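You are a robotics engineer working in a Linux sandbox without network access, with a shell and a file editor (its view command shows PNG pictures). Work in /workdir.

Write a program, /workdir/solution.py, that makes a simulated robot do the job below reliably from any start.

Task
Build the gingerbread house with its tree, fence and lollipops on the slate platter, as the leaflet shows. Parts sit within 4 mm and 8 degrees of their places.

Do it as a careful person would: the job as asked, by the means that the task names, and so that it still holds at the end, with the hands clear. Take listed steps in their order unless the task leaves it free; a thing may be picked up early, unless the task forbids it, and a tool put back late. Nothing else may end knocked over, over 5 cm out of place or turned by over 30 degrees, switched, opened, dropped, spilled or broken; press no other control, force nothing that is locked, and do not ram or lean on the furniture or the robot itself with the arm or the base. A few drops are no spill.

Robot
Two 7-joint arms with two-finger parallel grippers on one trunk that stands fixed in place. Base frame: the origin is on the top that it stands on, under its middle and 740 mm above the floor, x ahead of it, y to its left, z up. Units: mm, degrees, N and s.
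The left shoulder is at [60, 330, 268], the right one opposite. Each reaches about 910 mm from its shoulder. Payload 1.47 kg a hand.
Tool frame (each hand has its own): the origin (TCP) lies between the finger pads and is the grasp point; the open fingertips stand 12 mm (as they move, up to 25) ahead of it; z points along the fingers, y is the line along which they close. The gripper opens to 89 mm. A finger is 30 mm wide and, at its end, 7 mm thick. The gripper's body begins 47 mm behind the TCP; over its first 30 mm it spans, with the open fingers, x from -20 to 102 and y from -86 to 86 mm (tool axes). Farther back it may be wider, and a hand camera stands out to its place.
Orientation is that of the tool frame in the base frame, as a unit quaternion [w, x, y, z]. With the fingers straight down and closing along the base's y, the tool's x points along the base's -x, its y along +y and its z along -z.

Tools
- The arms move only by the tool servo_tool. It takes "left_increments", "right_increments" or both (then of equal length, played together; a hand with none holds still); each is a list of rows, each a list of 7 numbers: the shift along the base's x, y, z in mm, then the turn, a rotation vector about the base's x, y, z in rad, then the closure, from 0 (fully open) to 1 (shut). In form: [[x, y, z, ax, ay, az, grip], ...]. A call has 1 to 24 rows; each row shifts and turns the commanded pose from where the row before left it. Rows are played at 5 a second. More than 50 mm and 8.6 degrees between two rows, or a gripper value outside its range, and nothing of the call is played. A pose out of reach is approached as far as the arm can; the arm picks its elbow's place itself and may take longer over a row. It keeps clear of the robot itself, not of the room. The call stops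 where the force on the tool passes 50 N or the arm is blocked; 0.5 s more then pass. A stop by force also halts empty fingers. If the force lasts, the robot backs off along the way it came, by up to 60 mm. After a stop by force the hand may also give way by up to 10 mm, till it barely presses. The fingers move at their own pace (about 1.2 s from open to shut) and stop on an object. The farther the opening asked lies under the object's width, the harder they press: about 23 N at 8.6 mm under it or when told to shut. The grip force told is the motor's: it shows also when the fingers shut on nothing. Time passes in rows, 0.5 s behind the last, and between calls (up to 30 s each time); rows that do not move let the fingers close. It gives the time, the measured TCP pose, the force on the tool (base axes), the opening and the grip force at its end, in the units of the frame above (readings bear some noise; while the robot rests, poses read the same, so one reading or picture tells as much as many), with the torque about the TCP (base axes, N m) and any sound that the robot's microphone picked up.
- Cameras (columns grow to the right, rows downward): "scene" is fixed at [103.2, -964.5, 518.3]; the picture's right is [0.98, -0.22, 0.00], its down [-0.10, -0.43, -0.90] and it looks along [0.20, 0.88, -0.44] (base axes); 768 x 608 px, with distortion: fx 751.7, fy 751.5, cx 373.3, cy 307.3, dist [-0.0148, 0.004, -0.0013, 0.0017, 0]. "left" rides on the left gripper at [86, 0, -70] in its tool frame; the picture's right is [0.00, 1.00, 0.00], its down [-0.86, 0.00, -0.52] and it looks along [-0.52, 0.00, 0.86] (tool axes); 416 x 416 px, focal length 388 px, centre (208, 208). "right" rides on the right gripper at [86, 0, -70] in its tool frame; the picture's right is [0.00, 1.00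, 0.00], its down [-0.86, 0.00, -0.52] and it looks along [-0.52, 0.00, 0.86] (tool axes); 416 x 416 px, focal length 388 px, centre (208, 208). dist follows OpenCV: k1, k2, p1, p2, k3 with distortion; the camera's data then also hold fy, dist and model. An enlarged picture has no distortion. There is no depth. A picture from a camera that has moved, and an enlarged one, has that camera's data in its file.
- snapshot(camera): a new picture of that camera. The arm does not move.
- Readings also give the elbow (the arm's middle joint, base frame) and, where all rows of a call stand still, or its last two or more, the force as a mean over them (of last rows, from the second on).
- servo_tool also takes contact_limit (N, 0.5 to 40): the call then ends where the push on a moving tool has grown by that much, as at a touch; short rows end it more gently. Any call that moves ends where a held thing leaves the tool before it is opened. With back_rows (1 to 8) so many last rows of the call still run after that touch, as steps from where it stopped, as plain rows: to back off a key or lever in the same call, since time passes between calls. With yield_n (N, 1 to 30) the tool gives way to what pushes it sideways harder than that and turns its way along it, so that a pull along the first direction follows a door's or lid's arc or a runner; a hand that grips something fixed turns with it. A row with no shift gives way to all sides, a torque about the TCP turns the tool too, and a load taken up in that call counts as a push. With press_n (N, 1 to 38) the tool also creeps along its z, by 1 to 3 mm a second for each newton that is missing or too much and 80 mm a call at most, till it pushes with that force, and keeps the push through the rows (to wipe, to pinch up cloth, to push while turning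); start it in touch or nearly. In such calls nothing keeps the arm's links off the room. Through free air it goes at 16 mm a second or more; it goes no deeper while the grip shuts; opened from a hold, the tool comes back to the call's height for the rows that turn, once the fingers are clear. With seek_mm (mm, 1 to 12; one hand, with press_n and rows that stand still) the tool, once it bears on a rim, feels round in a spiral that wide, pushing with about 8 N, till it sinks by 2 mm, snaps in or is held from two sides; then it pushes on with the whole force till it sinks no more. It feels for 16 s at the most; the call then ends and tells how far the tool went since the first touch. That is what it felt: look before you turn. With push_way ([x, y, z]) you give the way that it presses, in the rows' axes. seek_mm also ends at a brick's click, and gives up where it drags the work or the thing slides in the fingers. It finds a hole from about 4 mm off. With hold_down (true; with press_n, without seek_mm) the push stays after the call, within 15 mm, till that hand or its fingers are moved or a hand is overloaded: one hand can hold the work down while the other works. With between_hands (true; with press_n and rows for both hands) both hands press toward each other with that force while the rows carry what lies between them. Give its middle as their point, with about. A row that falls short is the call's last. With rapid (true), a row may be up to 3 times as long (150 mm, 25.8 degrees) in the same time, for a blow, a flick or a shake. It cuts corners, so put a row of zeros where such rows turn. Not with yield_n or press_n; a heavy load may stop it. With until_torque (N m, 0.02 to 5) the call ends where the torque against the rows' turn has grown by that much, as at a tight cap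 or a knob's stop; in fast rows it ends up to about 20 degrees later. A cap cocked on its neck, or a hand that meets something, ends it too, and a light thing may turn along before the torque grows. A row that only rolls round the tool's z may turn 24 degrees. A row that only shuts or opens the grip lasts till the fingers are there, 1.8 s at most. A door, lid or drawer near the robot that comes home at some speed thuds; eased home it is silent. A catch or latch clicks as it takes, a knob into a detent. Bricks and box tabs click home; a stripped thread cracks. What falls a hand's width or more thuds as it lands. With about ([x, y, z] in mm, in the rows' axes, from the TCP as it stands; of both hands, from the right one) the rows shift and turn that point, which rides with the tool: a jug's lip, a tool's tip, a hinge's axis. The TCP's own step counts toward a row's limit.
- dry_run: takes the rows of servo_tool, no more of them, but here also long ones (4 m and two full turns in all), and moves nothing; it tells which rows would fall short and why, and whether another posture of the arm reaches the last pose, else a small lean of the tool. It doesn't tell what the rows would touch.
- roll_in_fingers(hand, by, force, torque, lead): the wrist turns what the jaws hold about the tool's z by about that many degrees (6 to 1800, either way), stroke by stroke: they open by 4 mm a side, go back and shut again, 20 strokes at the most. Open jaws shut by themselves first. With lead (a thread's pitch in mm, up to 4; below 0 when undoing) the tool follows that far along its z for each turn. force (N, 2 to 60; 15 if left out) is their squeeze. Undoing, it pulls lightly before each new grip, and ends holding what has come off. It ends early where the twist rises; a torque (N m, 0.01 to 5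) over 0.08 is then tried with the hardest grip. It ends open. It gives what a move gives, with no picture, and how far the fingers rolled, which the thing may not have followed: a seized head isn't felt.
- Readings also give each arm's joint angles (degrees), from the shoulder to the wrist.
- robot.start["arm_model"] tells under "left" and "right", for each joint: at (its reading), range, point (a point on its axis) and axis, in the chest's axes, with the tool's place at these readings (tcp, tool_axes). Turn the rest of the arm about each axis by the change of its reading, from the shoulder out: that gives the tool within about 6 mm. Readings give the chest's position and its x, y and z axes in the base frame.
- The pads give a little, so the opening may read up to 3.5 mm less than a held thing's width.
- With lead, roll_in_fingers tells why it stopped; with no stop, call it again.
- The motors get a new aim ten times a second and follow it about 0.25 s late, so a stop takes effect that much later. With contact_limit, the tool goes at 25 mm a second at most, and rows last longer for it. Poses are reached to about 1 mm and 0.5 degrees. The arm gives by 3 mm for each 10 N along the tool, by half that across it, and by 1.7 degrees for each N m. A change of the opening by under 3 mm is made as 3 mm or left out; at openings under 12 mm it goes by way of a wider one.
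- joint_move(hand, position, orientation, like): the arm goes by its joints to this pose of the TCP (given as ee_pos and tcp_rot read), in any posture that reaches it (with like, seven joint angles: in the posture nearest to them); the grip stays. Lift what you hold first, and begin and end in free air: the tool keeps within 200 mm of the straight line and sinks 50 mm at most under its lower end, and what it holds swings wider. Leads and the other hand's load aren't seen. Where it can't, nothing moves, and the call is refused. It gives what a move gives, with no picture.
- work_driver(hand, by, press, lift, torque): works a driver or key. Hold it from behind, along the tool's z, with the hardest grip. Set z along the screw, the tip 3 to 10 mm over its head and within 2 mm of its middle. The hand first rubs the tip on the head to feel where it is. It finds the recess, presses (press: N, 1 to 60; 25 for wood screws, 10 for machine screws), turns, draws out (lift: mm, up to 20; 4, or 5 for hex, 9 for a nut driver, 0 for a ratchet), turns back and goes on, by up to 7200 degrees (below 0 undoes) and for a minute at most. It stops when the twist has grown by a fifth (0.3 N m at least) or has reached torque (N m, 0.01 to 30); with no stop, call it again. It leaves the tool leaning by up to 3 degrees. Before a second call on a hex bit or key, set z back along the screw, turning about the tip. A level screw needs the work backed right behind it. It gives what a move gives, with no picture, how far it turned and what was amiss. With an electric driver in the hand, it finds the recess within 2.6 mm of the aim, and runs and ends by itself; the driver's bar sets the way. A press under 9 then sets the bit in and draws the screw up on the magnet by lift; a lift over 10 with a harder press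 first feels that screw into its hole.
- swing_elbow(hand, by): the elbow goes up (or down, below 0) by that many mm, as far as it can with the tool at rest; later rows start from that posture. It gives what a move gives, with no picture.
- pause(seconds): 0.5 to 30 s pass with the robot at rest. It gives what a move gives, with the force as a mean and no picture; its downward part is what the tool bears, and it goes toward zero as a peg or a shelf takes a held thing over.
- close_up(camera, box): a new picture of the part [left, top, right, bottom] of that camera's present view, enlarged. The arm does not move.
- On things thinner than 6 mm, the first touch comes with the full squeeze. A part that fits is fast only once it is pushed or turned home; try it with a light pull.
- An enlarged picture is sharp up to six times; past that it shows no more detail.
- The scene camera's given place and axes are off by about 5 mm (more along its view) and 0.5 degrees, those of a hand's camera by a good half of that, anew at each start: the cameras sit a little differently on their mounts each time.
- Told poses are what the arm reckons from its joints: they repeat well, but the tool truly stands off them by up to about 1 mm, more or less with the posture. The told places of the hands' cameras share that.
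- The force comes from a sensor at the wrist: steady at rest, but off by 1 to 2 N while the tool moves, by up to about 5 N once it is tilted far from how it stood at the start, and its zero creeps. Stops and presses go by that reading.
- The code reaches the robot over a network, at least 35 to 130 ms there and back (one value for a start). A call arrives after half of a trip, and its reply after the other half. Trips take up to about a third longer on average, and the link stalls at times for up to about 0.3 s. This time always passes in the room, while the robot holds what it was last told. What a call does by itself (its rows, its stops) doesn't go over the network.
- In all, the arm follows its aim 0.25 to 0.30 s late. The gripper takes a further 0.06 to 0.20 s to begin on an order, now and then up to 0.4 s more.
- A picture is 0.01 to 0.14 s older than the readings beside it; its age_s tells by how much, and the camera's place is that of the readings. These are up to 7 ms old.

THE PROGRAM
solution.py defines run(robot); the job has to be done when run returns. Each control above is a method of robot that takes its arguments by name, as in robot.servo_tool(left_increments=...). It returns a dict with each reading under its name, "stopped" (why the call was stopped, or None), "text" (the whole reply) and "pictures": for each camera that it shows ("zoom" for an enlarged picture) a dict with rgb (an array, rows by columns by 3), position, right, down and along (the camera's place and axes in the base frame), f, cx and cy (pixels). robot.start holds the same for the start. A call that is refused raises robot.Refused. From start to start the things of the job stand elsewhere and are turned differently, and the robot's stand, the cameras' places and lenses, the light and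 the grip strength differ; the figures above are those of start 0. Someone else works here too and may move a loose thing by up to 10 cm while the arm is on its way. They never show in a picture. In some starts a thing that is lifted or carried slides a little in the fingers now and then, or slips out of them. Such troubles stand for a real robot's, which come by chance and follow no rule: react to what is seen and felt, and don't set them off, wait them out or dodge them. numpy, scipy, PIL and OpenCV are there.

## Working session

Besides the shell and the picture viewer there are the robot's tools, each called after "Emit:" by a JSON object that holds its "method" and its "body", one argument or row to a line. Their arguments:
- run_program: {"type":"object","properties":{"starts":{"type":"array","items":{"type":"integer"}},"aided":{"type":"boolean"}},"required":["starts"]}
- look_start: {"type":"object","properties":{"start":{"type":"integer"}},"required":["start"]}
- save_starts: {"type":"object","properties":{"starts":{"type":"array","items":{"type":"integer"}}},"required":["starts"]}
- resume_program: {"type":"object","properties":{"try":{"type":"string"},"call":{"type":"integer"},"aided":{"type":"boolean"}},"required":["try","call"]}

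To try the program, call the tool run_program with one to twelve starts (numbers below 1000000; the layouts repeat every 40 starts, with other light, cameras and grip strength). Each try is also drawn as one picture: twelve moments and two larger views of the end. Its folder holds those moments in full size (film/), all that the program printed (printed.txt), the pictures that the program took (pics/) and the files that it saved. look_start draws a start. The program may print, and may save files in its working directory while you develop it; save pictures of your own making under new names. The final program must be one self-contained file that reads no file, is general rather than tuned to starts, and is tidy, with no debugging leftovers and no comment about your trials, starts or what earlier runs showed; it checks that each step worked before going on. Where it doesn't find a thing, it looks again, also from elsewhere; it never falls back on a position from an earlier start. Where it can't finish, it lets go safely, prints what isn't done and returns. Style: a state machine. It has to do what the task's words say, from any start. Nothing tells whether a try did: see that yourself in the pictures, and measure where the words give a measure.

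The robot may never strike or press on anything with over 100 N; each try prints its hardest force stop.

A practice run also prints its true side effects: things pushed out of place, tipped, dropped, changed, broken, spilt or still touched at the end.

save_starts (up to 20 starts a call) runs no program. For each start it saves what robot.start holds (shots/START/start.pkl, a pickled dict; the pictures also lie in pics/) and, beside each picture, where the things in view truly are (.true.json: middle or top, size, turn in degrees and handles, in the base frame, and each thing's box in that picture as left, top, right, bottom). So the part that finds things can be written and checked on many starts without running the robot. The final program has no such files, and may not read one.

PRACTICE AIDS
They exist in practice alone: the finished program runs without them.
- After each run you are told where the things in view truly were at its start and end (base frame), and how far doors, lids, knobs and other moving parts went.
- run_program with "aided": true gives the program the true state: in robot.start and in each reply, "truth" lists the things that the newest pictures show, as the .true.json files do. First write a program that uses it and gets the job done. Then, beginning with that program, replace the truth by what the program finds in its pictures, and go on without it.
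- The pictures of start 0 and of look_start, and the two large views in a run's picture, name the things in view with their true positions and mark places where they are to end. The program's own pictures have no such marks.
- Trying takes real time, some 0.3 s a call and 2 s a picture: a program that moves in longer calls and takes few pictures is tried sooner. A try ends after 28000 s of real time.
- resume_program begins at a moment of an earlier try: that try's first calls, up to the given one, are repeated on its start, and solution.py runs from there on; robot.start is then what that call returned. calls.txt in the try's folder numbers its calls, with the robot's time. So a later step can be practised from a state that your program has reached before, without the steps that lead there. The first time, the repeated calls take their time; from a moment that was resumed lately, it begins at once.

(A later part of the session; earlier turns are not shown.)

View /workdir/dev/m1.png

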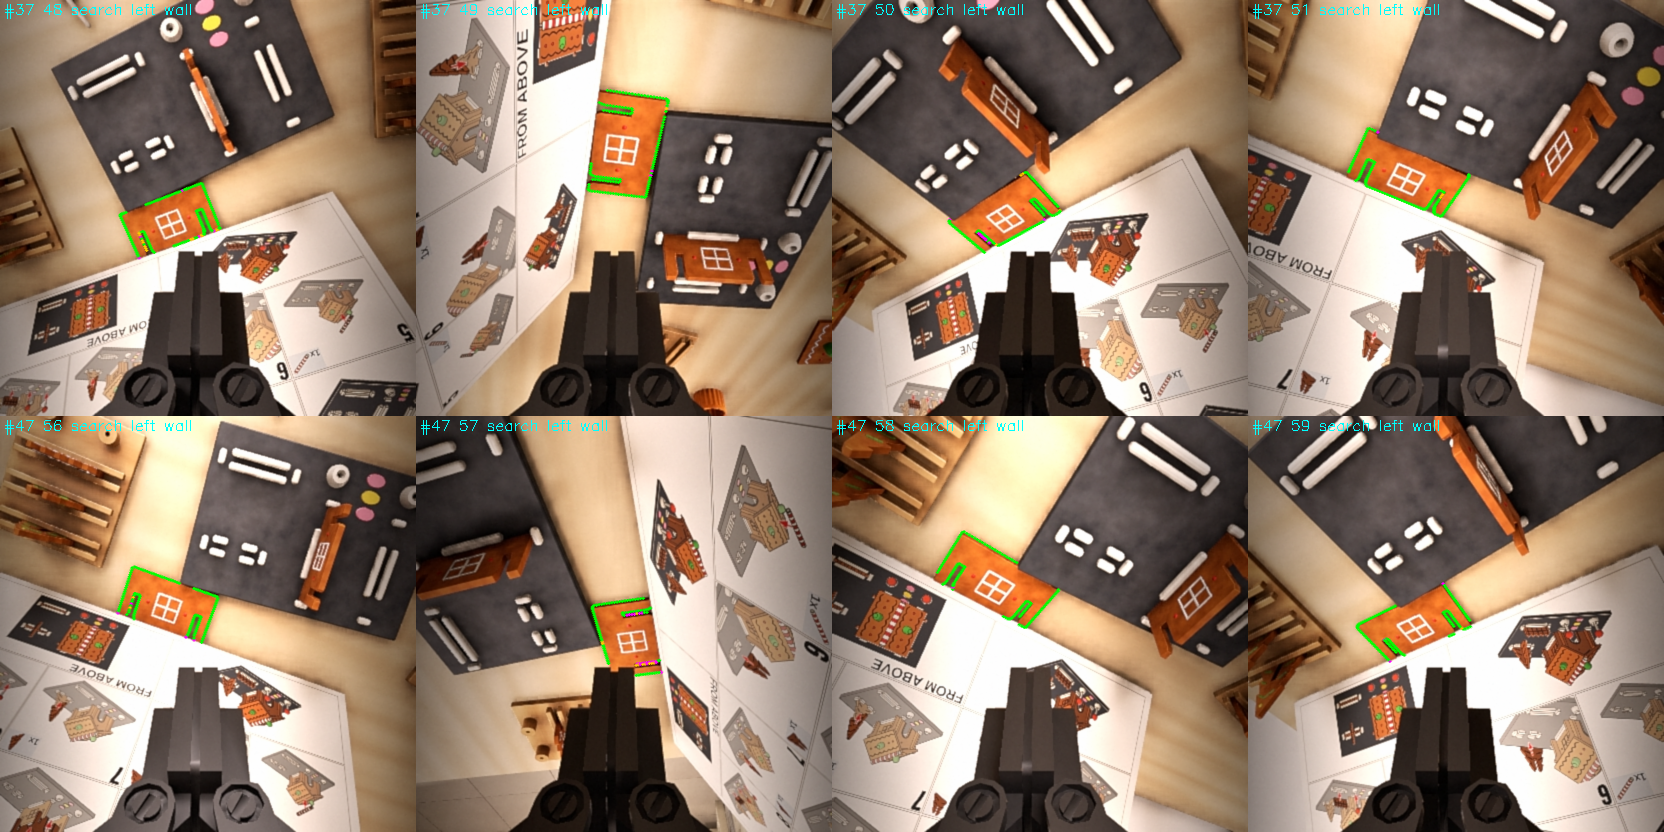

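```bash
cd /workdir/dev; cat src/01_geom.py src/02_parts.py
```

```text
"""Builds the gingerbread house, tree, fence and lollipops on the slate platter.

Every thing has a solid model. The models are fitted to the hand cameras' pictures to learn
where things are, and they keep the arms clear of those things. A state machine takes the
parts in the leaflet's order: find, pick, carry, line up, insert, check.
Lengths are in mm, angles in degrees, poses are 4 x 4 matrices in the base frame.
"""
import collections
import functools
import itertools

import cv2
import numpy as np
from scipy.spatial.transform import Rotation

# ----------------------------------------------------------------------------- geometry

X, Y, Z = np.eye(3)


def unit(v):
    v = np.asarray(v, float)
    return v / np.maximum(np.linalg.norm(v, axis=-1, keepdims=True), 1e-9)


def dot(a, b):
    return (a * b).sum(-1)


def frame(rotation=np.eye(3), origin=(0, 0, 0)):
    pose = np.eye(4)
    pose[:3, :3] = rotation
    pose[:3, 3] = origin
    return pose


def shift(x=0.0, y=0.0, z=0.0):
    return frame(origin=(x, y, z))


def turn(axis, degrees):
    return frame(Rotation.from_rotvec(np.radians(degrees) * unit(axis)).as_matrix())


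def inverse(pose):
    return frame(pose[:3, :3].T, -pose[:3, :3].T @ pose[:3, 3])


def apply(pose, points):
    return np.asarray(points, float) @ pose[:3, :3].T + pose[:3, 3]


def moved(pose, by):
    return frame(pose[:3, :3], pose[:3, 3] + by)


def rotation_vector(start, end):
    return Rotation.from_matrix(end[:3, :3] @ start[:3, :3].T).as_rotvec()


def gap(a, b):
    """Distance and angle between two poses."""
    return np.linalg.norm(a[:3, 3] - b[:3, 3]), np.degrees(np.linalg.norm(rotation_vector(a, b)))


def blend(start, end, share):
    rotation = Rotation.from_rotvec(share * rotation_vector(start, end)).as_matrix()
    return frame(rotation @ start[:3, :3], (1 - share) * start[:3, 3] + share * end[:3, 3])


def angle_between(a, b):
    return np.degrees(np.arccos(np.clip(dot(unit(a), unit(b)), -1, 1)))


def angle_about(axis, a, b):
    """The turn about an axis, in radians, that brings direction a nearest to b."""
    return np.arctan2(dot(axis, np.cross(a, b)), dot(a, b) - dot(axis, a) * dot(axis, b))


def spin(axis, radians):
    """Rotation matrices about one axis, one for each angle."""
    k = np.cross(np.eye(3), axis)
    a = np.asarray(radians)[..., None, None]
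    return np.eye(3) + np.sin(a) * k + (1 - np.cos(a)) * (k @ k)


def heading(degrees):
    return np.array([np.cos(np.radians(degrees)), np.sin(np.radians(degrees)), 0.0])


def bearing(v):
    return np.degrees(np.arctan2(v[1], v[0]))


def z_along(direction, origin):
    """A pose whose z is the direction and whose y is level."""
    z = unit(direction)
    y = unit(np.cross(Z, z)) if abs(z[2]) < 0.99999 else Y
    return frame(np.column_stack([np.cross(y, z), y, z]), origin)


# ----------------------------------------------------------------------------- solids
# A solid gives distance(points), negative inside, and its edges. An edge sample is a row of
# centre, tangent, mean normal, cosine of the normals' spread and the radius it is rounded by.


def edge(centre, tangent, normal, spread, radius):
    return [*centre, *unit(tangent), *unit(normal), np.cos(np.radians(spread)), radius]


def along_line(a, b, step):
    count = max(1, int(round(np.linalg.norm(b - a) / step)))
    return [a + (b - a) * (i + 0.5) / count for i in range(count)]


class Block:
    """A box with rounded edges; a ball or a rod where the rounding takes up its size."""

    def __init__(self, centre, size, radius=0.0, colour=None):
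        self.centre, self.radius, self.colour = np.array(centre, float), radius, colour
        self.core = np.maximum(np.array(size) / 2 - radius, 0)
        self.bounds = [self.centre - self.core - radius, self.centre + self.core + radius]

    def distance(self, points):
        d = np.abs(points - self.centre) - self.core
        return np.linalg.norm(np.maximum(d, 0), axis=-1) + np.minimum(d.max(-1), 0) - self.radius

    def edges(self):
        rows = []
        for i in np.flatnonzero(self.core > 0.5):
            t, u, v = np.roll(np.eye(3), -i, axis=0)
            for su, sv in itertools.product((-1, 1), repeat=2):
                middle = self.centre + self.core * (su * u + sv * v)
                for c in along_line(middle - self.core * t, middle + self.core * t, 2.5):
                    rows.append(edge(c, t, su * u + sv * v, 45, self.radius))
        if not self.core.any():
            for t in np.random.default_rng(0).normal(size=(30, 3)):
                rows.append(edge(self.centre, t, Z, 180, self.radius))
        return rows


class Turned:
    """A solid of revolution about z, given by (height, radius) pairs from below."""

    def __init__(self, profile, colour=None, place=np.eye(4)):
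        self.heights, self.radii = np.array(profile, float).T
        self.colour, self.place = colour, place
        sides = (-self.radii.max(), self.radii.max())
        self.bounds = apply(place, list(itertools.product(sides, sides, self.heights)))

    def distance(self, points):
        p = apply(inverse(self.place), points)
        across = np.hypot(p[..., 0], p[..., 1]) - np.interp(p[..., 2], self.heights, self.radii)
        up = np.maximum(self.heights[0] - p[..., 2], p[..., 2] - self.heights[-1])
        inside = np.minimum(np.maximum(across, up), 0)
        return np.hypot(np.maximum(across, 0), np.maximum(up, 0)) + inside

    def edges(self):
        rows = []
        turning = self.place[:3, :3]
        for c in along_line(self.heights[0] * Z, self.heights[-1] * Z, 2.0):
            radius = np.interp(c[2], self.heights, self.radii)
            rows.append(edge(apply(self.place, c), turning @ Z, Z, 180, radius))
        slopes = [-90, *np.degrees(np.arctan2(-np.diff(self.radii), np.diff(self.heights))), 90]
        for height, radius, below, above in zip(self.heights, self.radii, slopes, slopes[1:]):
            slope = np.radians(below + above) / 2
            for out in map(heading, range(0, 360, 40 if radius < 4 else 20)):
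                rows.append(edge(apply(self.place, radius * out + height * Z), turning @ np.cross(Z, out),
                                 turning @ (out * np.cos(slope) + Z * np.sin(slope)), (above - below) / 2, 0))
        return rows


class Footprint:
    """The marked cells of a plane grid."""

    def __init__(self, marked, low, cell):
        self.low, self.high, self.cell = low, low + cell * (np.array(marked.shape[::-1]) - 1), cell
        self.field = cell * (cv2.distanceTransform(1 - marked, cv2.DIST_L2, 5) - cv2.distanceTransform(marked, cv2.DIST_L2, 5))

    def distance(self, points, over, border=0.0):
        """From the prism on the cells and a border round them, for points that lie so far over its nearer face."""
        near = np.clip(points, self.low, self.high)
        cell = ((near - self.low) / self.cell + 0.5).astype(int)
        flat = self.field[cell[..., 1], cell[..., 0]] + np.hypot(*np.moveaxis(points - near, -1, 0)) - border
        return np.hypot(np.maximum(flat, 0), np.maximum(over, 0)) + np.minimum(np.maximum(flat, over), 0)


class Clutter:
    """Unknown things that stand on a footprint on the table."""

    HEIGHT, colour = 46.0, None

    def __init__(self, footprint):
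        self.footprint, self.bounds = footprint, [(*footprint.low, 0), (*footprint.high, self.HEIGHT)]

    def distance(self, points):
        return self.footprint.distance(points[..., :2], points[..., 2] - self.HEIGHT, 12)


class Biscuit:
    """A flat shape in the x-z plane, given by the half of its outline on the +x side."""

    HALF_THICKNESS, BEVEL, CELL, BORDER = 3.0, 0.7, 0.25, 12.0
    colour = "biscuit"

    def __init__(self, half):
        self.outline = np.array(half + [(-x, z) for x, z in half[::-1] if x > 0], float)
        self.bounds = [(x, y, z) for x, z in self.outline for y in (-self.HALF_THICKNESS, self.HALF_THICKNESS)]
        low = self.outline.min(0) - self.BORDER
        columns, rows = np.round((self.outline.max(0) + self.BORDER - low) / self.CELL).astype(int) + 1
        inside = np.zeros((rows, columns), np.uint8)
        cv2.fillPoly(inside, [np.round((self.outline - low) / self.CELL).astype(np.int32)], 1)
        self.footprint = Footprint(inside, low, self.CELL)

    def distance(self, points):
        return self.footprint.distance(points[..., ::2], np.abs(points[..., 1]) - self.HALF_THICKNESS)

    def edges(self):
        corners = np.insert(self.outline, 1, 0, axis=1)
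        ways = unit(np.roll(corners, -1, axis=0) - corners)
        outs = np.cross(Y, ways)
        depth = self.HALF_THICKNESS - self.BEVEL
        rows = []
        for i, (a, t, out) in enumerate(zip(corners, ways, outs)):
            for c in along_line(a, corners[(i + 1) % len(corners)], 2.5):
                for side in (-Y, Y):
                    rows.append(edge(c - self.BEVEL * out + depth * side, t, out + side, 45, self.BEVEL))
            if dot(ways[i - 1], out) > 0.1:
                middle, spread = unit(out + outs[i - 1]), angle_between(out, outs[i - 1]) / 2
                c = a - middle * self.BEVEL / np.cos(np.radians(min(spread, 60)))
                rows += [edge(c + y * Y, Y, middle, spread, self.BEVEL) for y in (-1.5, 0, 1.5)]
        return rows


class Model:
    """The solids of one thing in its own frame."""

    def __init__(self, *solids):
        self.solids = solids
        bounds = np.vstack([solid.bounds for solid in solids])
        self.low, self.high = bounds.min(0), bounds.max(0)
        self.edges = {}
        for solid in solids:
            if solid.colour:
                self.edges[solid.colour] = np.array([*self.edges.get(solid.colour, []), *solid.edges()])
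        self.is_biscuit = "biscuit" in self.edges
        self.colour = "biscuit" if self.is_biscuit else "candy"    # of a part of the kit

    def distance(self, points):
        return np.min([solid.distance(points) for solid in self.solids], axis=0)

    def filling(self, count):
        """Points spread through the solids of a part's colour."""
        points = np.random.default_rng(0).uniform(self.low, self.high, (12 * count, 3))
        inside = np.min([solid.distance(points) for solid in self.solids if solid.colour == self.colour], axis=0) < 0
        return points[inside][:count]

    def spheres(self):
        """Spheres (x, y, z, radius) that trace the thing while it is carried."""
        rows = np.vstack(list(self.edges.values()))
        rows = rows[::max(1, len(rows) // 60)]
        return np.column_stack([rows[:, :3], rows[:, 10]])


# ----------------------------------------------------------------------------- the things

SLATE_TOP = 12.0
RACK_FLOOR = 8.0
RACK_PITCH = 38.0
ROOF_PITCH = 35.0
BALL_RADIUS = 9.5
STEM_LENGTH = 42.5
HOUSE = np.array([18.0, 45.0, SLATE_TOP])
TREE = np.array([35.0, -78.4, SLATE_TOP])
FENCE = np.array([-52.1, -75.2, SLATE_TOP])
MOUNDS = [np.array([-64.0, y, SLATE_TOP]) for y in (85.0, 5.0)]
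MOUND_HEIGHT = 12.0


def icing():
    """The piped beads: a channel and two end stops for each biscuit that stands on the slate."""
    def bead(at, dx, dy, size_x, size_y):
        return Block(at + (dx, dy, 3.2), (size_x, size_y, 6.9), 3.0, "icing")

    beads = []
    for s in (-1, 1):
        for wall in (HOUSE + 36 * Y, HOUSE - 36 * Y):
            beads += [bead(wall, 0, 6.7 * s, 54.5, 6.9), bead(wall, 54.0 * s, 0, 6.9, 14.3)]
        beads += [bead(FENCE, 6.7 * s, 0, 6.9, 60.4), bead(FENCE, 0, 39.0 * s, 14.3, 6.9)]
        beads += [bead(TREE, 6.7 * s, y, 6.9, 16.1) for y in (-16, 16)]
        beads.append(bead(TREE, 0, 32.0 * s, 14.3, 6.9))
    return beads


def rack(channels, *others):
    rails = [Block((RACK_PITCH * (1.5 - i) + 7 * s, 0, 12.5), (6, 114, 9)) for i in range(channels) for s in (-1, 1)]
    return Model(Block((0, 0, RACK_FLOOR / 2), (145, 124, RACK_FLOOR), 0.5, "wood"), *rails, *others)


GABLE = [(30.6, 0), (32.4, 4), (32.4, 29), (39.6, 29), (39.6, 4), (41.4, 0), (50, 0), (50, 37),
         (51.3, 42), (59.2, 53.3), (54.2, 56.9), (49.9, 52.3), (0, 87)]
BRANCHES = [(28, 0), (28, 8), (18, 24), (22.5, 24), (13, 43), (16.7, 43)]
STRIPES = [-50, *np.linspace(-44.55, 44.55, 12), 50]
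GUMDROP = Turned([(3, 8), (13, 7.8), (18, 4.5)], "gumdrop", turn(X, -90))

MODELS = {
    "platter": Model(Block((0, 0, SLATE_TOP / 2), (170.6, 250.6, SLATE_TOP), 1.5, "slate"), *icing(),
                     *[Turned([(0, 11.2), (7, 10.5), (MOUND_HEIGHT, 7.5)], "icing", shift(*m)) for m in MOUNDS]),
    "wall rack": rack(4),
    "garden rack": rack(3, *[Turned([(RACK_FLOOR, 9), (23.5, 9)], None, shift(-57, y)) for y in (-30, 30)]),
    "stick rest": Model(Block((0, 0, 3), (80, 26, 6)), *[Block((x, y, 6), (10, 6.5, 12)) for x in (-30, 30) for y in (-9.75, 9.75)]),
    "wall": Model(Biscuit([(50, 0), (50, 56), (41.4, 56), (39.6, 52), (39.6, 27), (32.4, 27), (32.4, 52),
                           (30.6, 56)])),
    "door gable": Model(Biscuit([(6, 36.5), (11, 28.4), (11, 0)] + GABLE)),
    "back gable": Model(Biscuit(GABLE)),
    "forked tree": Model(Biscuit(BRANCHES + [(9.4, 58), (5.5, 58), (3.7, 54), (3.7, 29)])),
    "pointed tree": Model(Biscuit([(3.7, 31), (3.7, 4), (5.5, 0)] + BRANCHES + [(1.6, 74)])),
    "fence": Model(Biscuit([(35, 0), (35, 28), (28, 35), (21, 28), (14, 35), (7, 28), (0, 35)])),
    "roof": Model(Biscuit([(54, -29.5), (54, 29.5)]), GUMDROP),
    "candy stick": Model(*[Turned([(a, 6), (b, 6)], colour)
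                           for a, b, colour in zip(STRIPES, STRIPES[1:], itertools.cycle(("white", "candy")))]),
    "lollipop": Model(Block((0, 0, 0), [2 * BALL_RADIUS] * 3, BALL_RADIUS, "candy"),
                      Turned([(-STEM_LENGTH, 1.0), (2 - STEM_LENGTH, 2.25), (-BALL_RADIUS, 2.25)], "white")),
    "leaflet": Model(Block((0, 0, 163), (2, 420, 326), 0.0, "paper")),
    "trunk": Model(Turned([(0, 57), (85, 57)]), Block((-28, 0, 97), (196, 52, 28)),
                   Turned([(0, 20), (900, 20)], None, shift(-10, 0, 105) @ turn(Y, -17))),
    "arm foot": Model(Turned([(0, 64), (12, 64)])),
    "finger": Model(Block((0, 3.6, -23), (31, 8, 47)), Block((0, 9, -36), (20, 10, 48))),
}


def roof_place(side):
    """The roof panel on the left (1) or right (-1) slope, its eave near the gables' hooks."""
    return shift(*(HOUSE + 87 * Z)) @ turn(X, -side * ROOF_PITCH) @ shift(0, side * 31.0, 3) @ turn(X, 90)


ACROSS = turn(Z, 90)
FLIPS = [np.eye(4), turn(Z, 180)]


def look_alikes(kind):
    """The turns, the first of them none, that leave a part's outline nearly as it is."""
    if kind in ("wall", "fence"):
        return [np.eye(4), shift(z=MODELS[kind].high[2]) @ turn(Y, 180)]
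    return FLIPS if kind == "roof" else [np.eye(4)]


# How the kit is packed: the biscuits of each rack, channel by channel.
PACKING = {"wall rack": ["back gable", "door gable", "wall", "wall"],
           "garden rack": ["pointed tree", "forked tree", "fence"]}
CHANNELS = [shift(RACK_PITCH * (1.5 - i), 0, RACK_FLOOR) @ ACROSS for i in range(4)]


class Step:
    """A step of the leaflet: a kind of part, its pose on the platter and the height it is let down from."""

    def __init__(self, name, kind, pose, height):
        self.name, self.kind, self.pose, self.height = name, kind, pose, height


STEPS = [
    Step("right wall", "wall", shift(*(HOUSE - 36 * Y)), 13),
    Step("left wall", "wall", shift(*(HOUSE + 36 * Y)), 13),
    Step("back gable", "back gable", shift(*(HOUSE + 36 * X)) @ ACROSS, 63),
    Step("door gable", "door gable", shift(*(HOUSE - 36 * X)) @ ACROSS, 63),
    Step("left roof", "roof", roof_place(1), 14),
    Step("right roof", "roof", roof_place(-1), 14),
    Step("candy stick", "candy stick", shift(*(HOUSE + 94.5 * Z)) @ turn(Y, 90), 14),
    Step("forked tree", "forked tree", shift(*TREE) @ ACROSS, 13),
    Step("pointed tree", "pointed tree", shift(*TREE), 65),
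    Step("fence", "fence", shift(*FENCE) @ ACROSS, 13),
    Step("left lollipop", "lollipop", shift(*(MOUNDS[0] + STEM_LENGTH * Z)), 19),
    Step("right lollipop", "lollipop", shift(*(MOUNDS[1] + STEM_LENGTH * Z)), 19),
]
KIT = collections.Counter(step.kind for step in STEPS)
```

```bash
cd /workdir/dev; cat src/03_arm.py src/04_scene.py
```

```text
# ----------------------------------------------------------------------------- the arms

FULL_OPENING = 89.0
TALLEST_THING = 110.0
POINTING_DOWN = turn(Y, 180)
CAMERA_MOUNT = shift(86, 0, -70) @ turn(Y, -31.2) @ turn(Z, 90)


def tip_reach(opening):
    """How far the fingertips stand ahead of the TCP."""
    return np.sqrt(55.0 ** 2 - (opening / 2 - 8.5) ** 2) - 30.05


def hand_spheres(opening):
    """Spheres (x, y, z, radius) in the tool frame that fill the hand; the fingers come first."""
    half, tip = opening / 2, tip_reach(opening)
    rows = []
    for s in (-1, 1):
        rows += [(x, s * (half + 3.5), tip - z, 3.5) for x in (-11.5, -4, 4, 11.5) for z in (3.5, 10.5)]
        rows += [(x, s * (half + 6.5), tip - z, 6.5) for x in (-8.5, 0, 8.5) for z in (18, 28, 38)]
    for s in (-1, 1):
        rows += [(x, s * (half + y), tip - z, 8) for x in (-7, 7) for y, z in ((10, 45), (24, 60))]
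        rows += [(0, s * (0.8 * half + 43), -45 - 0.4 * half, 12)]
        rows += [(0, s * 27, -67, 26), (0, s * 22, -100, 31), (0, s * 12, -132, 38)]
    rows += [(0, 0, -67, 26), (0, 0, -170, 43), (0, 0, -210, 43), (0, 0, -250, 45)]
    rows += [(-46, 0, -103, 25), (62, 0, -107, 10), (93, 0, -82, 23)]
    return np.array(rows, float)


FINGER_SPHERES, HAND_SPHERES = 34, len(hand_spheres(FULL_OPENING))


def place_spheres(pose, spheres):
    return np.column_stack([apply(pose, spheres[:, :3]), spheres[:, 3]])


def lowest(spheres):
    return (spheres[..., 2] - spheres[..., 3]).min(-1)


def sphere_gap(a, b):
    """The least gap between two sets of spheres, for each leading index of a."""
    d = np.linalg.norm(a[..., :, None, :3] - b[..., None, :, :3], axis=-1)
    return (d - a[..., :, None, 3] - b[..., None, :, 3]).min((-1, -2))


class Arm:
    """Kinematics and state of one arm."""

    def __init__(self, start, side):
        model = start["arm_model"][side]
        chest = frame(np.array(start["chest axes"]).T, start["chest position"])
        self.side = side
        self.zero = np.array(model["at"], float)
        self.limits = np.array(model["range"], float)
        self.limits[1, 0] = -75            # the upper arm is not to lean far back
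        self.limits[5, 0] = 8              # nor the wrist to straighten and flip over
        self.points = apply(chest, model["point"])
        self.axes = unit(np.array(model["axis"]) @ chest[:3, :3].T)
        self.rest = chest @ frame(Rotation.from_matrix(np.array(model["tool_axes"]).T).as_matrix(), model["tcp"])
        self.shoulder = self.points[0]
        shoulder, _, top, elbow, wrist = self.points[:5]
        back = self.axes[4] * np.sign(dot(self.axes[4], elbow - wrist))
        self.body = [(1, shoulder + s * 40 * self.axes[1], 54) for s in (-1, 1)]
        self.body += [(2, shoulder + (top - shoulder) * k, 56) for k in (0.25, 0.5, 0.75)]
        self.body += [(2, elbow + s * 35 * self.axes[3], 54) for s in (-1, 1)]
        self.body += [(3, wrist + back * d, r) for d, r in ((310, 52), (240, 50), (170, 46), (100, 46))]
        self.body += [(4, wrist + s * 25 * self.axes[5], 46) for s in (-1, 1)]
        self.column = np.array([(*shoulder[:2], z, 54) for z in range(0, 270, 30)], float)
        self.correction = np.eye(4)        # the true camera in the frame of the told one
        self.calibrated = False
        self.cast = np.zeros(3)            # what the camera and the light add to all shades
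        self.closure = 0.0
        self.floor = TALLEST_THING + 20    # the hand travels over this height, where it can
        self.shunned = []                  # postures that led to trouble
        self.held = None                   # the thing in the fingers
        self.grip = None                   # and its pose in the tool frame
        self.read(start)

    def read(self, reply):
        w, x, y, z = reply[self.side + "_tcp_rot"]
        self.tool = frame(Rotation.from_quat([x, y, z, w]).as_matrix(), reply[self.side + "_ee_pos"])
        self.joints = np.array(reply[self.side + "_joint angles"], float)
        self.opening = float(np.clip(reply[self.side + "_width"], 0, FULL_OPENING))
        self.squeeze = reply[self.side + "_finger_force"]
        if self.held is not None:
            self.held.pose = self.tool @ self.grip

    def hold(self, thing):
        """Notes that a thing is in the fingers, at its present pose."""
        thing.ride(None)
        self.held, self.grip = thing, inverse(self.tool) @ thing.pose

    def pads(self):
        """The tool's axes between the ends of the finger pads."""
        return self.tool @ shift(z=tip_reach(self.opening) - 8)

    def links(self, postures):
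        """How each of the seven links is displaced from the model's posture."""
        pose, out = np.tile(np.eye(4), (len(postures), 1, 1)), []
        for i in range(7):
            step = np.tile(np.eye(4), (len(postures), 1, 1))
            step[:, :3, :3] = spin(self.axes[i], np.radians(postures[:, i] - self.zero[i]))
            step[:, :3, 3] = self.points[i] - step[:, :3, :3] @ self.points[i]
            pose = pose @ step
            out.append(pose)
        return out

    def tool_at(self, posture):
        return self.links(posture[None])[6][0] @ self.rest

    def spheres(self, postures, hand):
        """The links' spheres and the given spheres of the tool frame, at each posture."""
        links = self.links(postures)
        body = np.stack([links[i] @ np.append(p, 1) for i, p, _ in self.body], axis=1)
        body[..., 3] = [r for _, _, r in self.body]
        tools = links[6] @ self.rest
        centres = hand[:, :3] @ tools[:, :3, :3].transpose(0, 2, 1) + tools[:, None, :3, 3]
        radii = np.broadcast_to(hand[:, 3:], (len(postures), len(hand), 1))
        return body, np.concatenate([centres, radii], axis=-1)

    def load(self):
        """The spheres of the hand and of what it holds, in the tool frame."""
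        spheres = hand_spheres(self.opening)
        if self.held is None:
            return spheres
        return np.vstack([spheres, place_spheres(self.grip, self.held.model.spheres())])

    def volume(self, load=np.zeros((0, 4)), posture=None):
        """The spheres of the whole arm, with the given ones of the tool frame."""
        body, hand = self.spheres((self.joints if posture is None else posture)[None], load)
        return np.vstack([self.column, body[0], hand[0]])

    def astray(self, posture):
        """How far any part of the arm is from where it would be in a posture."""
        now, then = (self.volume(hand_spheres(FULL_OPENING), q) for q in (self.joints, posture))
        return np.linalg.norm(now - then, axis=1).max()

    def postures(self, tool):
        """All postures that reach a tool pose, for last-joint angles a degree apart."""
        a, s, w0, e0 = self.axes, self.shoulder, self.points[4], self.points[3]
        last = np.arange(self.limits[6, 0] + 5, self.limits[6, 1] - 4)
        whole = tool @ inverse(self.rest)
        wrist_turn = whole[:3, :3] @ spin(a[6], -np.radians(last - self.zero[6]))
        reach = wrist_turn @ (w0 - self.points[6]) + apply(whole, self.points[6]) - s
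        upper, fore = s - e0, w0 - e0
        cosine = (dot(upper, upper) + dot(fore, fore) - dot(reach, reach)) \
            / (2 * np.linalg.norm(upper) * np.linalg.norm(fore))
        inner = angle_about(a[3], upper, fore)
        bend = np.sign(inner) * np.arccos(np.clip(cosine, -1, 1)) - inner
        elbow_turn = spin(a[3], bend)
        u0, f0 = unit(elbow_turn @ fore - upper), elbow_turn @ a[4]
        u, sixth = unit(reach), wrist_turn @ a[5]
        cone = dot(u0, f0)[:, None]
        across = sixth - dot(sixth, u)[:, None] * u
        share = -cone * dot(sixth, u)[:, None] / np.maximum(np.linalg.norm(across, axis=1, keepdims=True), 1e-9)
        remainder = 1 - cone ** 2 - share ** 2
        possible = (np.abs(cosine) < 0.96) & (remainder[:, 0] > 0)

        def basis(first, second):
            third = unit(np.cross(first, second))
            return np.stack([first, np.cross(third, first), third], axis=-1)

        found = []
        for side, flip in itertools.product((-1, 1), repeat=2):
            f = cone * u + share * unit(across) + side * np.sqrt(np.abs(remainder)) * np.cross(u, unit(across))
            arm_turn = basis(u, f) @ basis(u0, f0).transpose(0, 2, 1)
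            third = arm_turn @ a[2]
            second = flip * unit(np.cross(a[0], third))
            first = angle_about(a[0], a[1], second)
            change = [first, angle_about(second, spin(a[0], first) @ a[2], third),
                      angle_about(third, second, arm_turn @ a[1]), bend,
                      angle_about(f, arm_turn @ elbow_turn @ a[5], sixth),
                      angle_about(sixth, f, wrist_turn @ a[6]) - angle_about(a[5], a[4], a[6])]
            q = np.column_stack([np.degrees(change).T + self.zero[:6], last])
            middle = self.limits.mean(1)
            found.append(((q - middle + 180) % 360 - 180 + middle)[possible])
        q = np.vstack(found)
        return q[((q > self.limits[:, 0] + 3) & (q < self.limits[:, 1] - 3)).all(1)]

    def follow(self, posture, tool):
        """The posture that the arm comes to from this one at a nearby tool pose, or None."""
        for _ in range(12):
            links = np.array(self.links(posture[None]))[:, 0]
            now = links[6] @ self.rest
            error = np.concatenate([(tool - now)[:3, 3] / 300, rotation_vector(now, tool)])
            if np.abs(error).max() < 1e-3:
                return posture if (np.abs(posture - self.limits.mean(1)) < np.ptp(self.limits, axis=1) / 2 - 2).all() else None
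            axes = dot(links[:, :3, :3], self.axes[:, None])
            points = dot(links[:, :3, :3], self.points[:, None]) + links[:, :3, 3]
            effect = np.hstack([np.cross(axes, now[:3, 3] - points) / 300, axes])
            step = effect @ np.linalg.solve(effect.T @ effect + 2e-3 * np.eye(6), error)
            posture = posture + np.degrees(step) * min(1, 0.3 / np.abs(step).max())
        return None

    def awkwardness(self, q):
        """Small for an arm with its elbow up and its joints well within their ranges."""
        spare = np.minimum(q - self.limits[:, 0], self.limits[:, 1] - q)
        spare[:, 3] = np.minimum(2 * spare[:, 3], q[:, 3] - 35)
        return ((np.maximum(25 - spare, 0) / 15) ** 2).sum(1) + (q[:, 2] / 70) ** 2 + (q[:, 4] / 110) ** 2 \
            + (q[:, 1] * np.sin(np.radians(q[:, 2])) / 35) ** 2

    def reluctance(self, q):
        """The cost of postures: their awkwardness, and more where the joints or the hand stand as they did at a trouble."""
        cost = self.awkwardness(q)
        if self.shunned:
            marks = hand_spheres(FULL_OPENING)[[0, -4, -1]]
            hands, former = (self.spheres(np.array(postures), marks)[1] for postures in (q, self.shunned))
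            cost += 2 * (np.abs(q[:, None] - self.shunned).max(-1) < 12).sum(1)
            cost += 2 * (np.abs(hands[:, None] - former).max((-1, -2)) < 20).sum(1)
        return cost
# ----------------------------------------------------------------------------- the room


class Thing:
    """Something on the table, with the pose it was last seen at. It moves with its base, if it has one."""

    def __init__(self, kind, pose, base=None, model=None):
        self.kind, self.model, self.base = kind, model or MODELS[kind], base
        self.pose = pose
        self.step = None    # the step that it serves, once it is in its place
        self.fumbles = 0    # how often a hand went for it in vain where it is now
        self.upset = base is None    # whether it may be the other way up than it is thought to be

    @property
    def pose(self):
        return self.offset if self.base is None else self.base.pose @ self.offset

    @pose.setter
    def pose(self, pose):
        self.offset = pose if self.base is None else inverse(self.base.pose) @ pose

    def ride(self, base):
        pose, self.base = self.pose, base
        self.pose = pose

    @property
    def middle(self):
        return apply(self.pose, (self.model.low + self.model.high) / 2)

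    def distance(self, points):
        """Signed distance of points from the thing; from far away, that from its bounds."""
        p = apply(inverse(self.pose), points)
        d = np.linalg.norm(np.maximum(np.maximum(self.model.low - p, p - self.model.high), 0), axis=-1)
        near = d < 90
        if near.any():
            d[near] = self.model.distance(p[near])
        return d


def covered(part, things):
    """Whether a part that is in its place rests on this one."""
    points = apply(part.pose, np.vstack(list(part.model.edges.values()))[:, :3])
    path = np.vstack([points + height * Z for height in (4, 7, 12)])
    return any(thing.distance(path).min() < -1.5 for thing in things if thing.step and thing is not part)


def clashes(part, things):
    """Whether a part would be sunk into the table, the platter, a rack or another part."""
    body, sunk = apply(part.pose, part.model.filling(200)), False
    for thing in things:
        sunk |= thing.kind in ("platter", *PACKING, *KIT) and thing.distance(body) < -1.5
    return np.mean(sunk) > 0.06 or lowest(place_spheres(part.pose, part.model.spheres())) < -3


def fingers(tool, opening):
    return [Thing("finger", tool @ turn(Z, a) @ shift(0, opening / 2, tip_reach(opening))) for a in (0, 180)]


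ROOM = {"x": (-150, 700), "y": (-800, 510), "z": (0, 900)}
TRAVEL_MARGIN = 20.0
JOINT_LEVERS = np.array([1, 1, 0.8, 0.8, 0.5, 0.5, 0.2])


def room_gap(spheres, things):
    """For each sphere, the gap to the table, the room's bounds and the things."""
    low, high = np.array(list(ROOM.values()), float).T
    centres = spheres[..., :3]
    d = np.minimum(centres - low, high - centres).min(-1)
    for thing in things:
        d = np.minimum(d, thing.distance(centres))
    return d - spheres[..., 3]


def hand_slack(tool, opening, things):
    """How much room the hand has beyond what it needs: little at the fingers, more behind."""
    d = room_gap(place_spheres(tool, hand_spheres(opening)), things)
    return d[:FINGER_SPHERES].min() - 0.3, d[FINGER_SPHERES:].min() - 4


def arm_gap(arm, postures, load, things, others):
    """At each posture, how much room the links have, and the arm beyond what the robot keeps from itself."""
    body, hand = arm.spheres(postures, load)
    links = room_gap(body[:, 2:], things).min(1) - 10
    root = np.concatenate([np.tile(arm.column, (len(postures), 1, 1)), body[:, :4]], axis=1)
    own = np.minimum(sphere_gap(hand, root) - 26, sphere_gap(body[:, 10:], root) - 31)
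    other = np.minimum(sphere_gap(hand, others) - 45, sphere_gap(body, others) - 45)
    return np.min([links, own, other], axis=0)


def plan_reach(arm, tools, opening, things, others):
    """The cost and first posture of a straight run through tool poses, or None."""
    stops = [tools[0]]
    for a, b in zip(tools, tools[1:]):
        count = int(np.ceil(max(gap(a, b)[0] / 25, gap(a, b)[1] / 10, 1)))
        stops += [blend(a, b, (i + 1) / count) for i in range(count)]
    fingers = body = 20.0
    for tool in stops[::-1]:
        slack = hand_slack(tool, opening, things)
        fingers, body = min(fingers, slack[0]), min(body, slack[1])
        if min(fingers, body) < 0:
            return None
    load = hand_spheres(opening)
    options = arm.postures(tools[-1])
    options = options[np.argsort(arm.awkwardness(options))]
    options = options[arm.awkwardness(options) < 9][::4][:40]
    if not len(options):
        return None
    room = arm_gap(arm, options, load, things, others)
    costs = np.where(room < 0, np.inf, arm.reluctance(options) + 2 * np.maximum(1 - room / 20, 0))
    if not np.isfinite(costs.min()):
        return None
    chain = [options[np.argmin(costs)]]
    for tool in stops[-2::-1]:
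        chain.append(arm.follow(chain[-1], tool))
        if chain[-1] is None:
            return None
    chain = np.array(chain)
    if arm_gap(arm, chain, load, things, others).min() < 0:
        return None
    return max(costs.min(), arm.reluctance(chain).max()) + 1.5 * (1 - body / 20), chain[-1]


def plan_route(arm, goal, things, others, detour=0):
    """Postures that lead clear of everything from where the arm is to the goal, or None.

    Each detour above 1 gives another, roundabout route.
    """
    start, load = arm.joints, arm.load()

    def gaps(postures):
        """The room from the things, from the robot itself and from the floor that the hand is to stay over."""
        hand = arm.spheres(postures, load)[1]
        rooms = [room_gap(hand, things).min(1), arm_gap(arm, postures, load, things, others) + 15,
                 TRAVEL_MARGIN + 0.3 * (lowest(hand) - arm.floor)]
        return np.column_stack(rooms), hand[:, 0, :3]

    end_gaps, ends = gaps(np.array([start, goal]))

    def advance(a, b):
        """The postures from a toward b that are clear. The margins may shrink toward the route's ends, to what there is."""
        postures = np.linspace(a, b, int(np.abs(b - a).max() / 2.5) + 2)
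        for first in range(0, len(postures), 12):
            least, tips = gaps(postures[first:first + 12])
            allowed = end_gaps - 2 + 0.12 * np.linalg.norm(tips[:, None] - ends, axis=-1)[..., None]
            blocked = (least < np.minimum(allowed.min(1), TRAVEL_MARGIN)).any(1)
            if blocked.any():
                return postures[:first + np.argmax(blocked)]
        return postures

    def clear(a, b):
        return np.allclose([a, *advance(a, b)][-1], b)

    def grow(tree, aim):
        """Leads the nearest branch of a tree toward an aim, and tells the branch."""
        branch = tree[np.argmin(np.linalg.norm((np.array([b[-1] for b in tree]) - aim) * JOINT_LEVERS, axis=1))]
        postures = advance(branch[-1], aim)
        arrived = np.allclose(postures[-1:], aim) and len(postures) > 0
        if arrived or len(postures) > 3:
            branch = branch + [postures[-1 if arrived else -2]]
            tree.append(branch)
        return branch

    def shortened(route):
        if detour > 1:
            return route[1:]
        kept, i = [], 0
        while i < len(route) - 1:
            i = next(j for j in range(len(route) - 1, i, -1) if j == i + 1 or clear(route[i], route[j]))
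            kept.append(route[i])
        return kept

    if end_gaps[1, :2].min() < 0:
        return None
    if detour < 2 and clear(start, goal):
        return [goal]
    tools = [arm.tool_at(q) for q in (start, goal)]
    for height in min(tool[2, 3] for tool in tools) + np.array([25, 50, 75, 100, 135, 180, 240] * (detour < 2)):
        vias = [arm.follow(q, moved(tool, max(height - tool[2, 3], 0) * Z)) for q, tool in zip((start, goal), tools)]
        if all(q is not None for q in vias) and clear(*vias) and clear(start, vias[0]) and clear(vias[1], goal):
            return shortened([start, *vias, goal])
    random = np.random.default_rng([detour, len(arm.shunned)])
    trees = [[[start]], [[goal]]]
    for number, boldness in enumerate(np.linspace(1, 2, 900)):
        aim = start + (goal - start) * random.uniform() + boldness * random.normal(size=7) * (30, 20, 10, 25, 20, 25, 25)
        aim = np.clip(aim - (0, 12, 0, 0, 0, -10, 0), arm.limits[:, 0] + 10, arm.limits[:, 1] - 10)
        aim[3] = max(aim[3], 45)
        way = 1 if number % 2 else -1
        first = grow(trees[::way][0], aim)
        second = grow(trees[::way][1], first[-1])
        if np.allclose(first[-1], second[-1]):
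            return shortened((first + second[-2::-1])[::way])
    return None


def plan_high_routes(arm, goal, things, others):
    """Yields the tool poses along routes by the joints."""
    for route in filter(None, (plan_route(arm, goal, things, others, detour) for detour in range(3))):
        yield [arm.tool_at(q) for a, b in zip([arm.joints, *route], route)
               for q in np.linspace(a, b, int(np.abs(b - a).max() / 6) + 2)[1:]]


def plan_low_routes(arm, goal, things, others):
    """Yields clear routes (tool poses) to a posture's tool pose; the lower one keeps the held part, the sooner."""
    load, start, end = arm.load(), arm.tool, arm.tool_at(goal)
    across = np.cross(Z, unit((end - start)[:3, 3] * (X + Y)))
    routes = []
    for bulge, (first, last) in itertools.product((0, -45, 45, -100, 100), ((0, 1), (0.5, 1), (0, 0.5))):
        count = int(max((gap(start, end)[0] + abs(bulge)) / 18, np.abs(goal - arm.joints).max() / (last - first) / 9)) + 3
        shares = np.linspace(0, 1, count)[:, None]
        turned = np.clip((shares - first) / (last - first), 0, 1)
        tools = arm.links(arm.joints + turned * (goal - arm.joints))[6] @ arm.rest
        tools[:, :3, 3] = (start[:3, 3] + shares * (end - start)[:3, 3] + bulge * np.sin(np.pi * shares) * across) * (X + Y)
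        spheres = np.array([place_spheres(tool, load) for tool in tools])
        heights = np.maximum(TRAVEL_MARGIN - lowest(spheres), arm.floor - lowest(spheres[:, FINGER_SPHERES + 8:HAND_SPHERES]))
        blocked = np.arange(count)
        while len(blocked) and heights.max() < 300:
            lack = TRAVEL_MARGIN - 1 - room_gap(spheres[blocked] + heights[blocked, None, None] * (0, 0, 1, 0), things).min(1)
            blocked = blocked[lack > 0]
            heights[blocked] += np.maximum(lack[lack > 0], 5)
        if not len(blocked):
            tools[:, 2, 3] = np.max([heights[np.clip(np.arange(count) + i, 0, count - 1)] for i in (-1, 0, 1)], axis=0)
            falls = tools[:, 2, 3] + lowest(spheres[:, HAND_SPHERES:])
            routes.append((falls.mean() + 0.7 * count, [*tools[1:], end]))
    for _, tools in sorted(routes, key=lambda route: route[0]):
        chain = list(itertools.accumulate(tools, lambda q, tool: q if q is None else arm.follow(q, tool), initial=arm.joints))
        if chain[-1] is not None and arm_gap(arm, np.array(chain[1:]), load, things, others).min() > 0:
            yield tools
```

```bash
cd /workdir/dev; cat src/05_rig.py src/06_view.py
```

```text
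# ----------------------------------------------------------------------------- motion


class Trouble(Exception):
    """A step did not work."""


class NoWay(Trouble):
    """An arm can't get where it is to go."""


PARKED = {"left": shift(360, 380, 400) @ turn(Z, 170) @ POINTING_DOWN,
          "right": shift(300, -520, 400) @ turn(Z, 170) @ POINTING_DOWN}
SLACK_GRIP = 1.0    # a lesser squeeze means that the fingers are empty
MAX_ROWS = 24


def increment(start, end, count=1):
    """The shift and turn of each of so many rows that lead from one pose to another."""
    return (np.concatenate([(end - start)[:3, 3], rotation_vector(start, end)]) / count).tolist()


class Rig:
    """The robot's controls, with the state of both arms kept up to date."""

    def __init__(self, robot):
        self.robot = robot
        self.arms = {side: Arm(robot.start, side) for side in ("left", "right")}
        self.parking, self.parked_volume = {}, {}
        for side, arm in self.arms.items():
            options = arm.postures(PARKED[side])
            self.parking[side] = options[np.argmin(arm.awkwardness(options))]
            self.parked_volume[side] = arm.volume(hand_spheres(FULL_OPENING), self.parking[side])

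    @property
    def holder(self):
        """The arm that holds a part, or None."""
        return next((arm for arm in self.arms.values() if arm.held is not None), None)

    def other(self, arm):
        return self.arms["left" if arm.side == "right" else "right"]

    def other_volume(self, arm, parked=False):
        other = self.other(arm)
        return self.parked_volume[other.side] if parked else other.volume(other.load())

    def call(self, control, **arguments):
        try:
            reply = getattr(self.robot, control)(**arguments)
        except self.robot.Refused as refusal:
            raise NoWay(f"{control} was refused: {refusal}")
        for arm in self.arms.values():
            arm.read(reply)
        if self.holder and self.holder.squeeze < SLACK_GRIP:
            raise Trouble("the part has left the fingers")
        return reply["stopped"]

    def rest(self, seconds=0.8):
        self.call("pause", seconds=seconds)

    def jaws(self, arm, opening):
        arm.closure = float(np.clip(1 - opening / FULL_OPENING, 0, 1))
        self.call("servo_tool", **{arm.side + "_increments": [[0, 0, 0, 0, 0, 0, arm.closure]]})

    def glide(self, arm, tools, pace=25.0, **options):
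        """Straight moves through tool poses, at most pace mm a row. Tells why it stopped, or None."""
        rows = []
        for a, b in zip([arm.tool, *tools], tools):
            distance, angle = gap(a, b)
            count = int(np.ceil(max(distance / pace, angle / 7.5, 1)))
            rows += [increment(a, b, count) + [arm.closure]] * count
        for first in range(0, len(rows), MAX_ROWS):
            stopped = self.call("servo_tool", **{arm.side + "_increments": rows[first:first + MAX_ROWS]}, **options)
            if stopped:
                return stopped
        return None

    def move(self, arm, tools, pace=25.0):
        """Like glide, through free air."""
        stopped = self.glide(arm, tools, pace)
        if stopped or gap(arm.tool, tools[-1])[0] > 6:
            raise Trouble(f"the {arm.side} arm fell short: {stopped}")

    def swing(self, arm, posture):
        """A move by the joints, in halves where the tool would stray far from a straight line."""
        tips = np.array([arm.tool_at(q)[:3, 3] for q in np.linspace(arm.joints, posture, 9)])
        astray = np.linalg.norm(tips - np.linspace(tips[0], tips[-1], 9), axis=1).max()
        if astray > 120 or tips[:, 2].min() < min(tips[0, 2], tips[-1, 2]) - 25:
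            self.swing(arm, (arm.joints + posture) / 2)
        tool = arm.tool_at(posture)
        x, y, z, w = Rotation.from_matrix(tool[:3, :3]).as_quat().tolist()
        stopped = self.call("joint_move", hand=arm.side, position=tool[:3, 3].tolist(),
                            orientation=[w, x, y, z], like=posture.tolist())
        if stopped:
            raise Trouble(f"the {arm.side} arm was stopped: {stopped}")

    def travel(self, arm, posture, things):
        """Brings an arm to a posture, clear of everything."""
        for detour in range(4):
            route = plan_route(arm, posture, things, self.other_volume(arm), detour)
            if route is None:
                break
            try:
                for stop in route:
                    if arm.astray(stop) > 4:
                        self.swing(arm, stop)
                    if arm.astray(stop) > 45:
                        raise NoWay("the arm chose another posture")
                return
            except NoWay:
                continue
        arm.shunned.append(posture)
        raise NoWay(f"no free way for the {arm.side} arm")

    def can_follow(self, arm, tools):
        """Whether the robot tells that the arm gets through the tool poses."""
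        stops = [arm.tool, *tools[::-1][::len(tools) // MAX_ROWS + 1][::-1]]
        rows = [increment(a, b) + [arm.closure] for a, b in zip(stops, stops[1:])]
        try:
            return "fall short" not in self.robot.dry_run(**{arm.side + "_increments": rows})["text"]
        except self.robot.Refused:
            return False

    def carry(self, arm, posture, things):
        """Like travel, but where it can, slowly and low: the parts are brittle and lightly held."""
        situation = arm, posture, things, self.other_volume(arm)
        routes = itertools.chain(itertools.islice(plan_low_routes(*situation), 4), plan_high_routes(*situation))
        tools = next((tools for tools in routes if self.can_follow(arm, tools)), None)
        self.move(arm, tools or [moved(arm.tool, 50 * Z)], 20)
        if not tools or arm.astray(posture) > 70:
            self.travel(arm, posture, things)

    def park(self, arm, things):
        """Takes an arm out of the way; the other one goes first where it bars the way."""
        other = self.other(arm)
        if arm.astray(self.parking[arm.side]) > 45:
            try:
                self.travel(arm, self.parking[arm.side], things)
            except NoWay:
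                self.travel(other, self.parking[other.side], things)
                self.travel(arm, self.parking[arm.side], things)


# ----------------------------------------------------------------------------- views

PICTURE_SIZE = 416
FOCAL_LENGTH = 388.0
TABLE_TINT = (0.2, 0.36)


def camera_pose(picture):
    axes = np.column_stack([picture["right"], picture["down"], picture["along"]])
    return frame(Rotation.from_matrix(axes).as_matrix(), picture["position"])


def aiming(target, distance, azimuth, elevation):
    """The tool pose whose camera looks at a target, heading along azimuth and down by elevation."""
    looking_ahead = frame(np.column_stack([Y, Z, X]))
    camera = shift(*target) @ turn(Z, azimuth) @ turn(Y, elevation) @ shift(-distance) @ looking_ahead
    return camera @ inverse(CAMERA_MOUNT)


class View:
    """A picture, the pose of its camera and the parts of the robot that may hide things in it."""

    def __init__(self, picture, arm, arms):
        self.rgb = cv2.GaussianBlur(picture["rgb"].astype(np.float32), (0, 0), 0.5)
        self.f, self.centre = picture["f"], np.array([picture["cx"], picture["cy"]]) - 0.5
        self.arm = arm
        self.robot = np.vstack([a.volume(hand_spheres(a.opening)[FINGER_SPHERES:]) for a in arms])
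        self.fingers = [finger for a in arms for finger in fingers(a.tool, a.opening)]
        self.told = camera_pose(picture)
        self.pose = self.told @ arm.correction

    def shades(self):
        return shades(self.rgb, self.arm.cast)

    def table(self):
        """The shade of the bare table."""
        return np.array([np.median(self.shades[0, ::4, ::4]), *TABLE_TINT])

    def project(self, points):
        p = apply(inverse(self.pose), points)
        return self.centre + self.f * p[..., :2] / np.maximum(p[..., 2:], 1.0)

    def colours(self, points):
        """The picture's colours at points, given in rows and columns."""
        return cv2.remap(self.rgb, self.project(points).astype(np.float32), None, cv2.INTER_LINEAR,
                         borderMode=cv2.BORDER_REPLICATE)

    def frames(self, pixels, border=3):
        return ((pixels > border) & (pixels < PICTURE_SIZE - 1 - border)).all(-1)


def strikes(origins, ways, lengths, things):
    """Which rays run into one of the things."""
    struck = np.zeros(len(origins), bool)
    for thing in things:
        p, d = apply(inverse(thing.pose), origins), ways @ thing.pose[:3, :3]
        ends = (np.array([thing.model.low, thing.model.high])[:, None] - p) / np.where(np.abs(d) < 1e-6, 1e-6, d)
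        first, last = np.maximum(ends.min(0).max(1), 1.0), np.minimum(ends.max(0).min(1), lengths)
        rays = np.flatnonzero((first < last) & ~struck)
        if len(rays):
            t = np.linspace(first[rays], last[rays], min(int((last - first)[rays].max() / 2.5) + 3, 40))
            struck[rays] = (thing.model.distance(p[rays] + t[..., None] * d[rays]) < -0.45).any(0)
    return struck


def hidden(eye, points, things, robot):
    """Which points the things or the robot's spheres hide from an eye."""
    ways, lengths = unit(eye - points), np.linalg.norm(eye - points, axis=1)
    robot = robot[np.linalg.norm(robot[:, :3] - eye, axis=1) > robot[:, 3] + 5]
    offsets = robot[:, :3] - points[:, None]
    along = np.clip(dot(offsets, ways[:, None]), 0, lengths[:, None])
    behind = (np.linalg.norm(offsets - along[..., None] * ways[:, None], axis=-1) < robot[:, 3]).any(1)
    return behind | strikes(points, ways, lengths, things)


def plan_view(arm, points, options, things, others, screens):
    """The cost and posture of the (cost, tool pose) option that best shows the points past the screening spheres."""
    load, best = arm.load(), (np.inf, None)
    for cost, tool in sorted(options, key=lambda option: option[0]):
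        if cost >= best[0]:
            break
        hand = place_spheres(tool, load)
        if min(room_gap(hand, things).min(), sphere_gap(hand, others), lowest(hand) - arm.floor + 32) < TRAVEL_MARGIN:
            continue
        eye = (tool @ CAMERA_MOUNT)[:3, 3]
        cost += 6 * hidden(eye, points, things, np.vstack([hand, screens])).mean()
        postures = arm.postures(tool)[::3] if cost < best[0] else []
        if len(postures):
            costs = cost + 0.3 * arm.reluctance(postures) + np.abs(postures - arm.joints).sum(1) / 600
            postures, costs = postures[np.argsort(costs)[:30]], np.sort(costs)[:30]
            free = np.flatnonzero(arm_gap(arm, postures, load, things, others) > 10)
            if len(free) and costs[free[0]] < best[0] - 0.05 and plan_route(arm, postures[free[0]], things, others):
                best = costs[free[0]], postures[free[0]]
    return best
```

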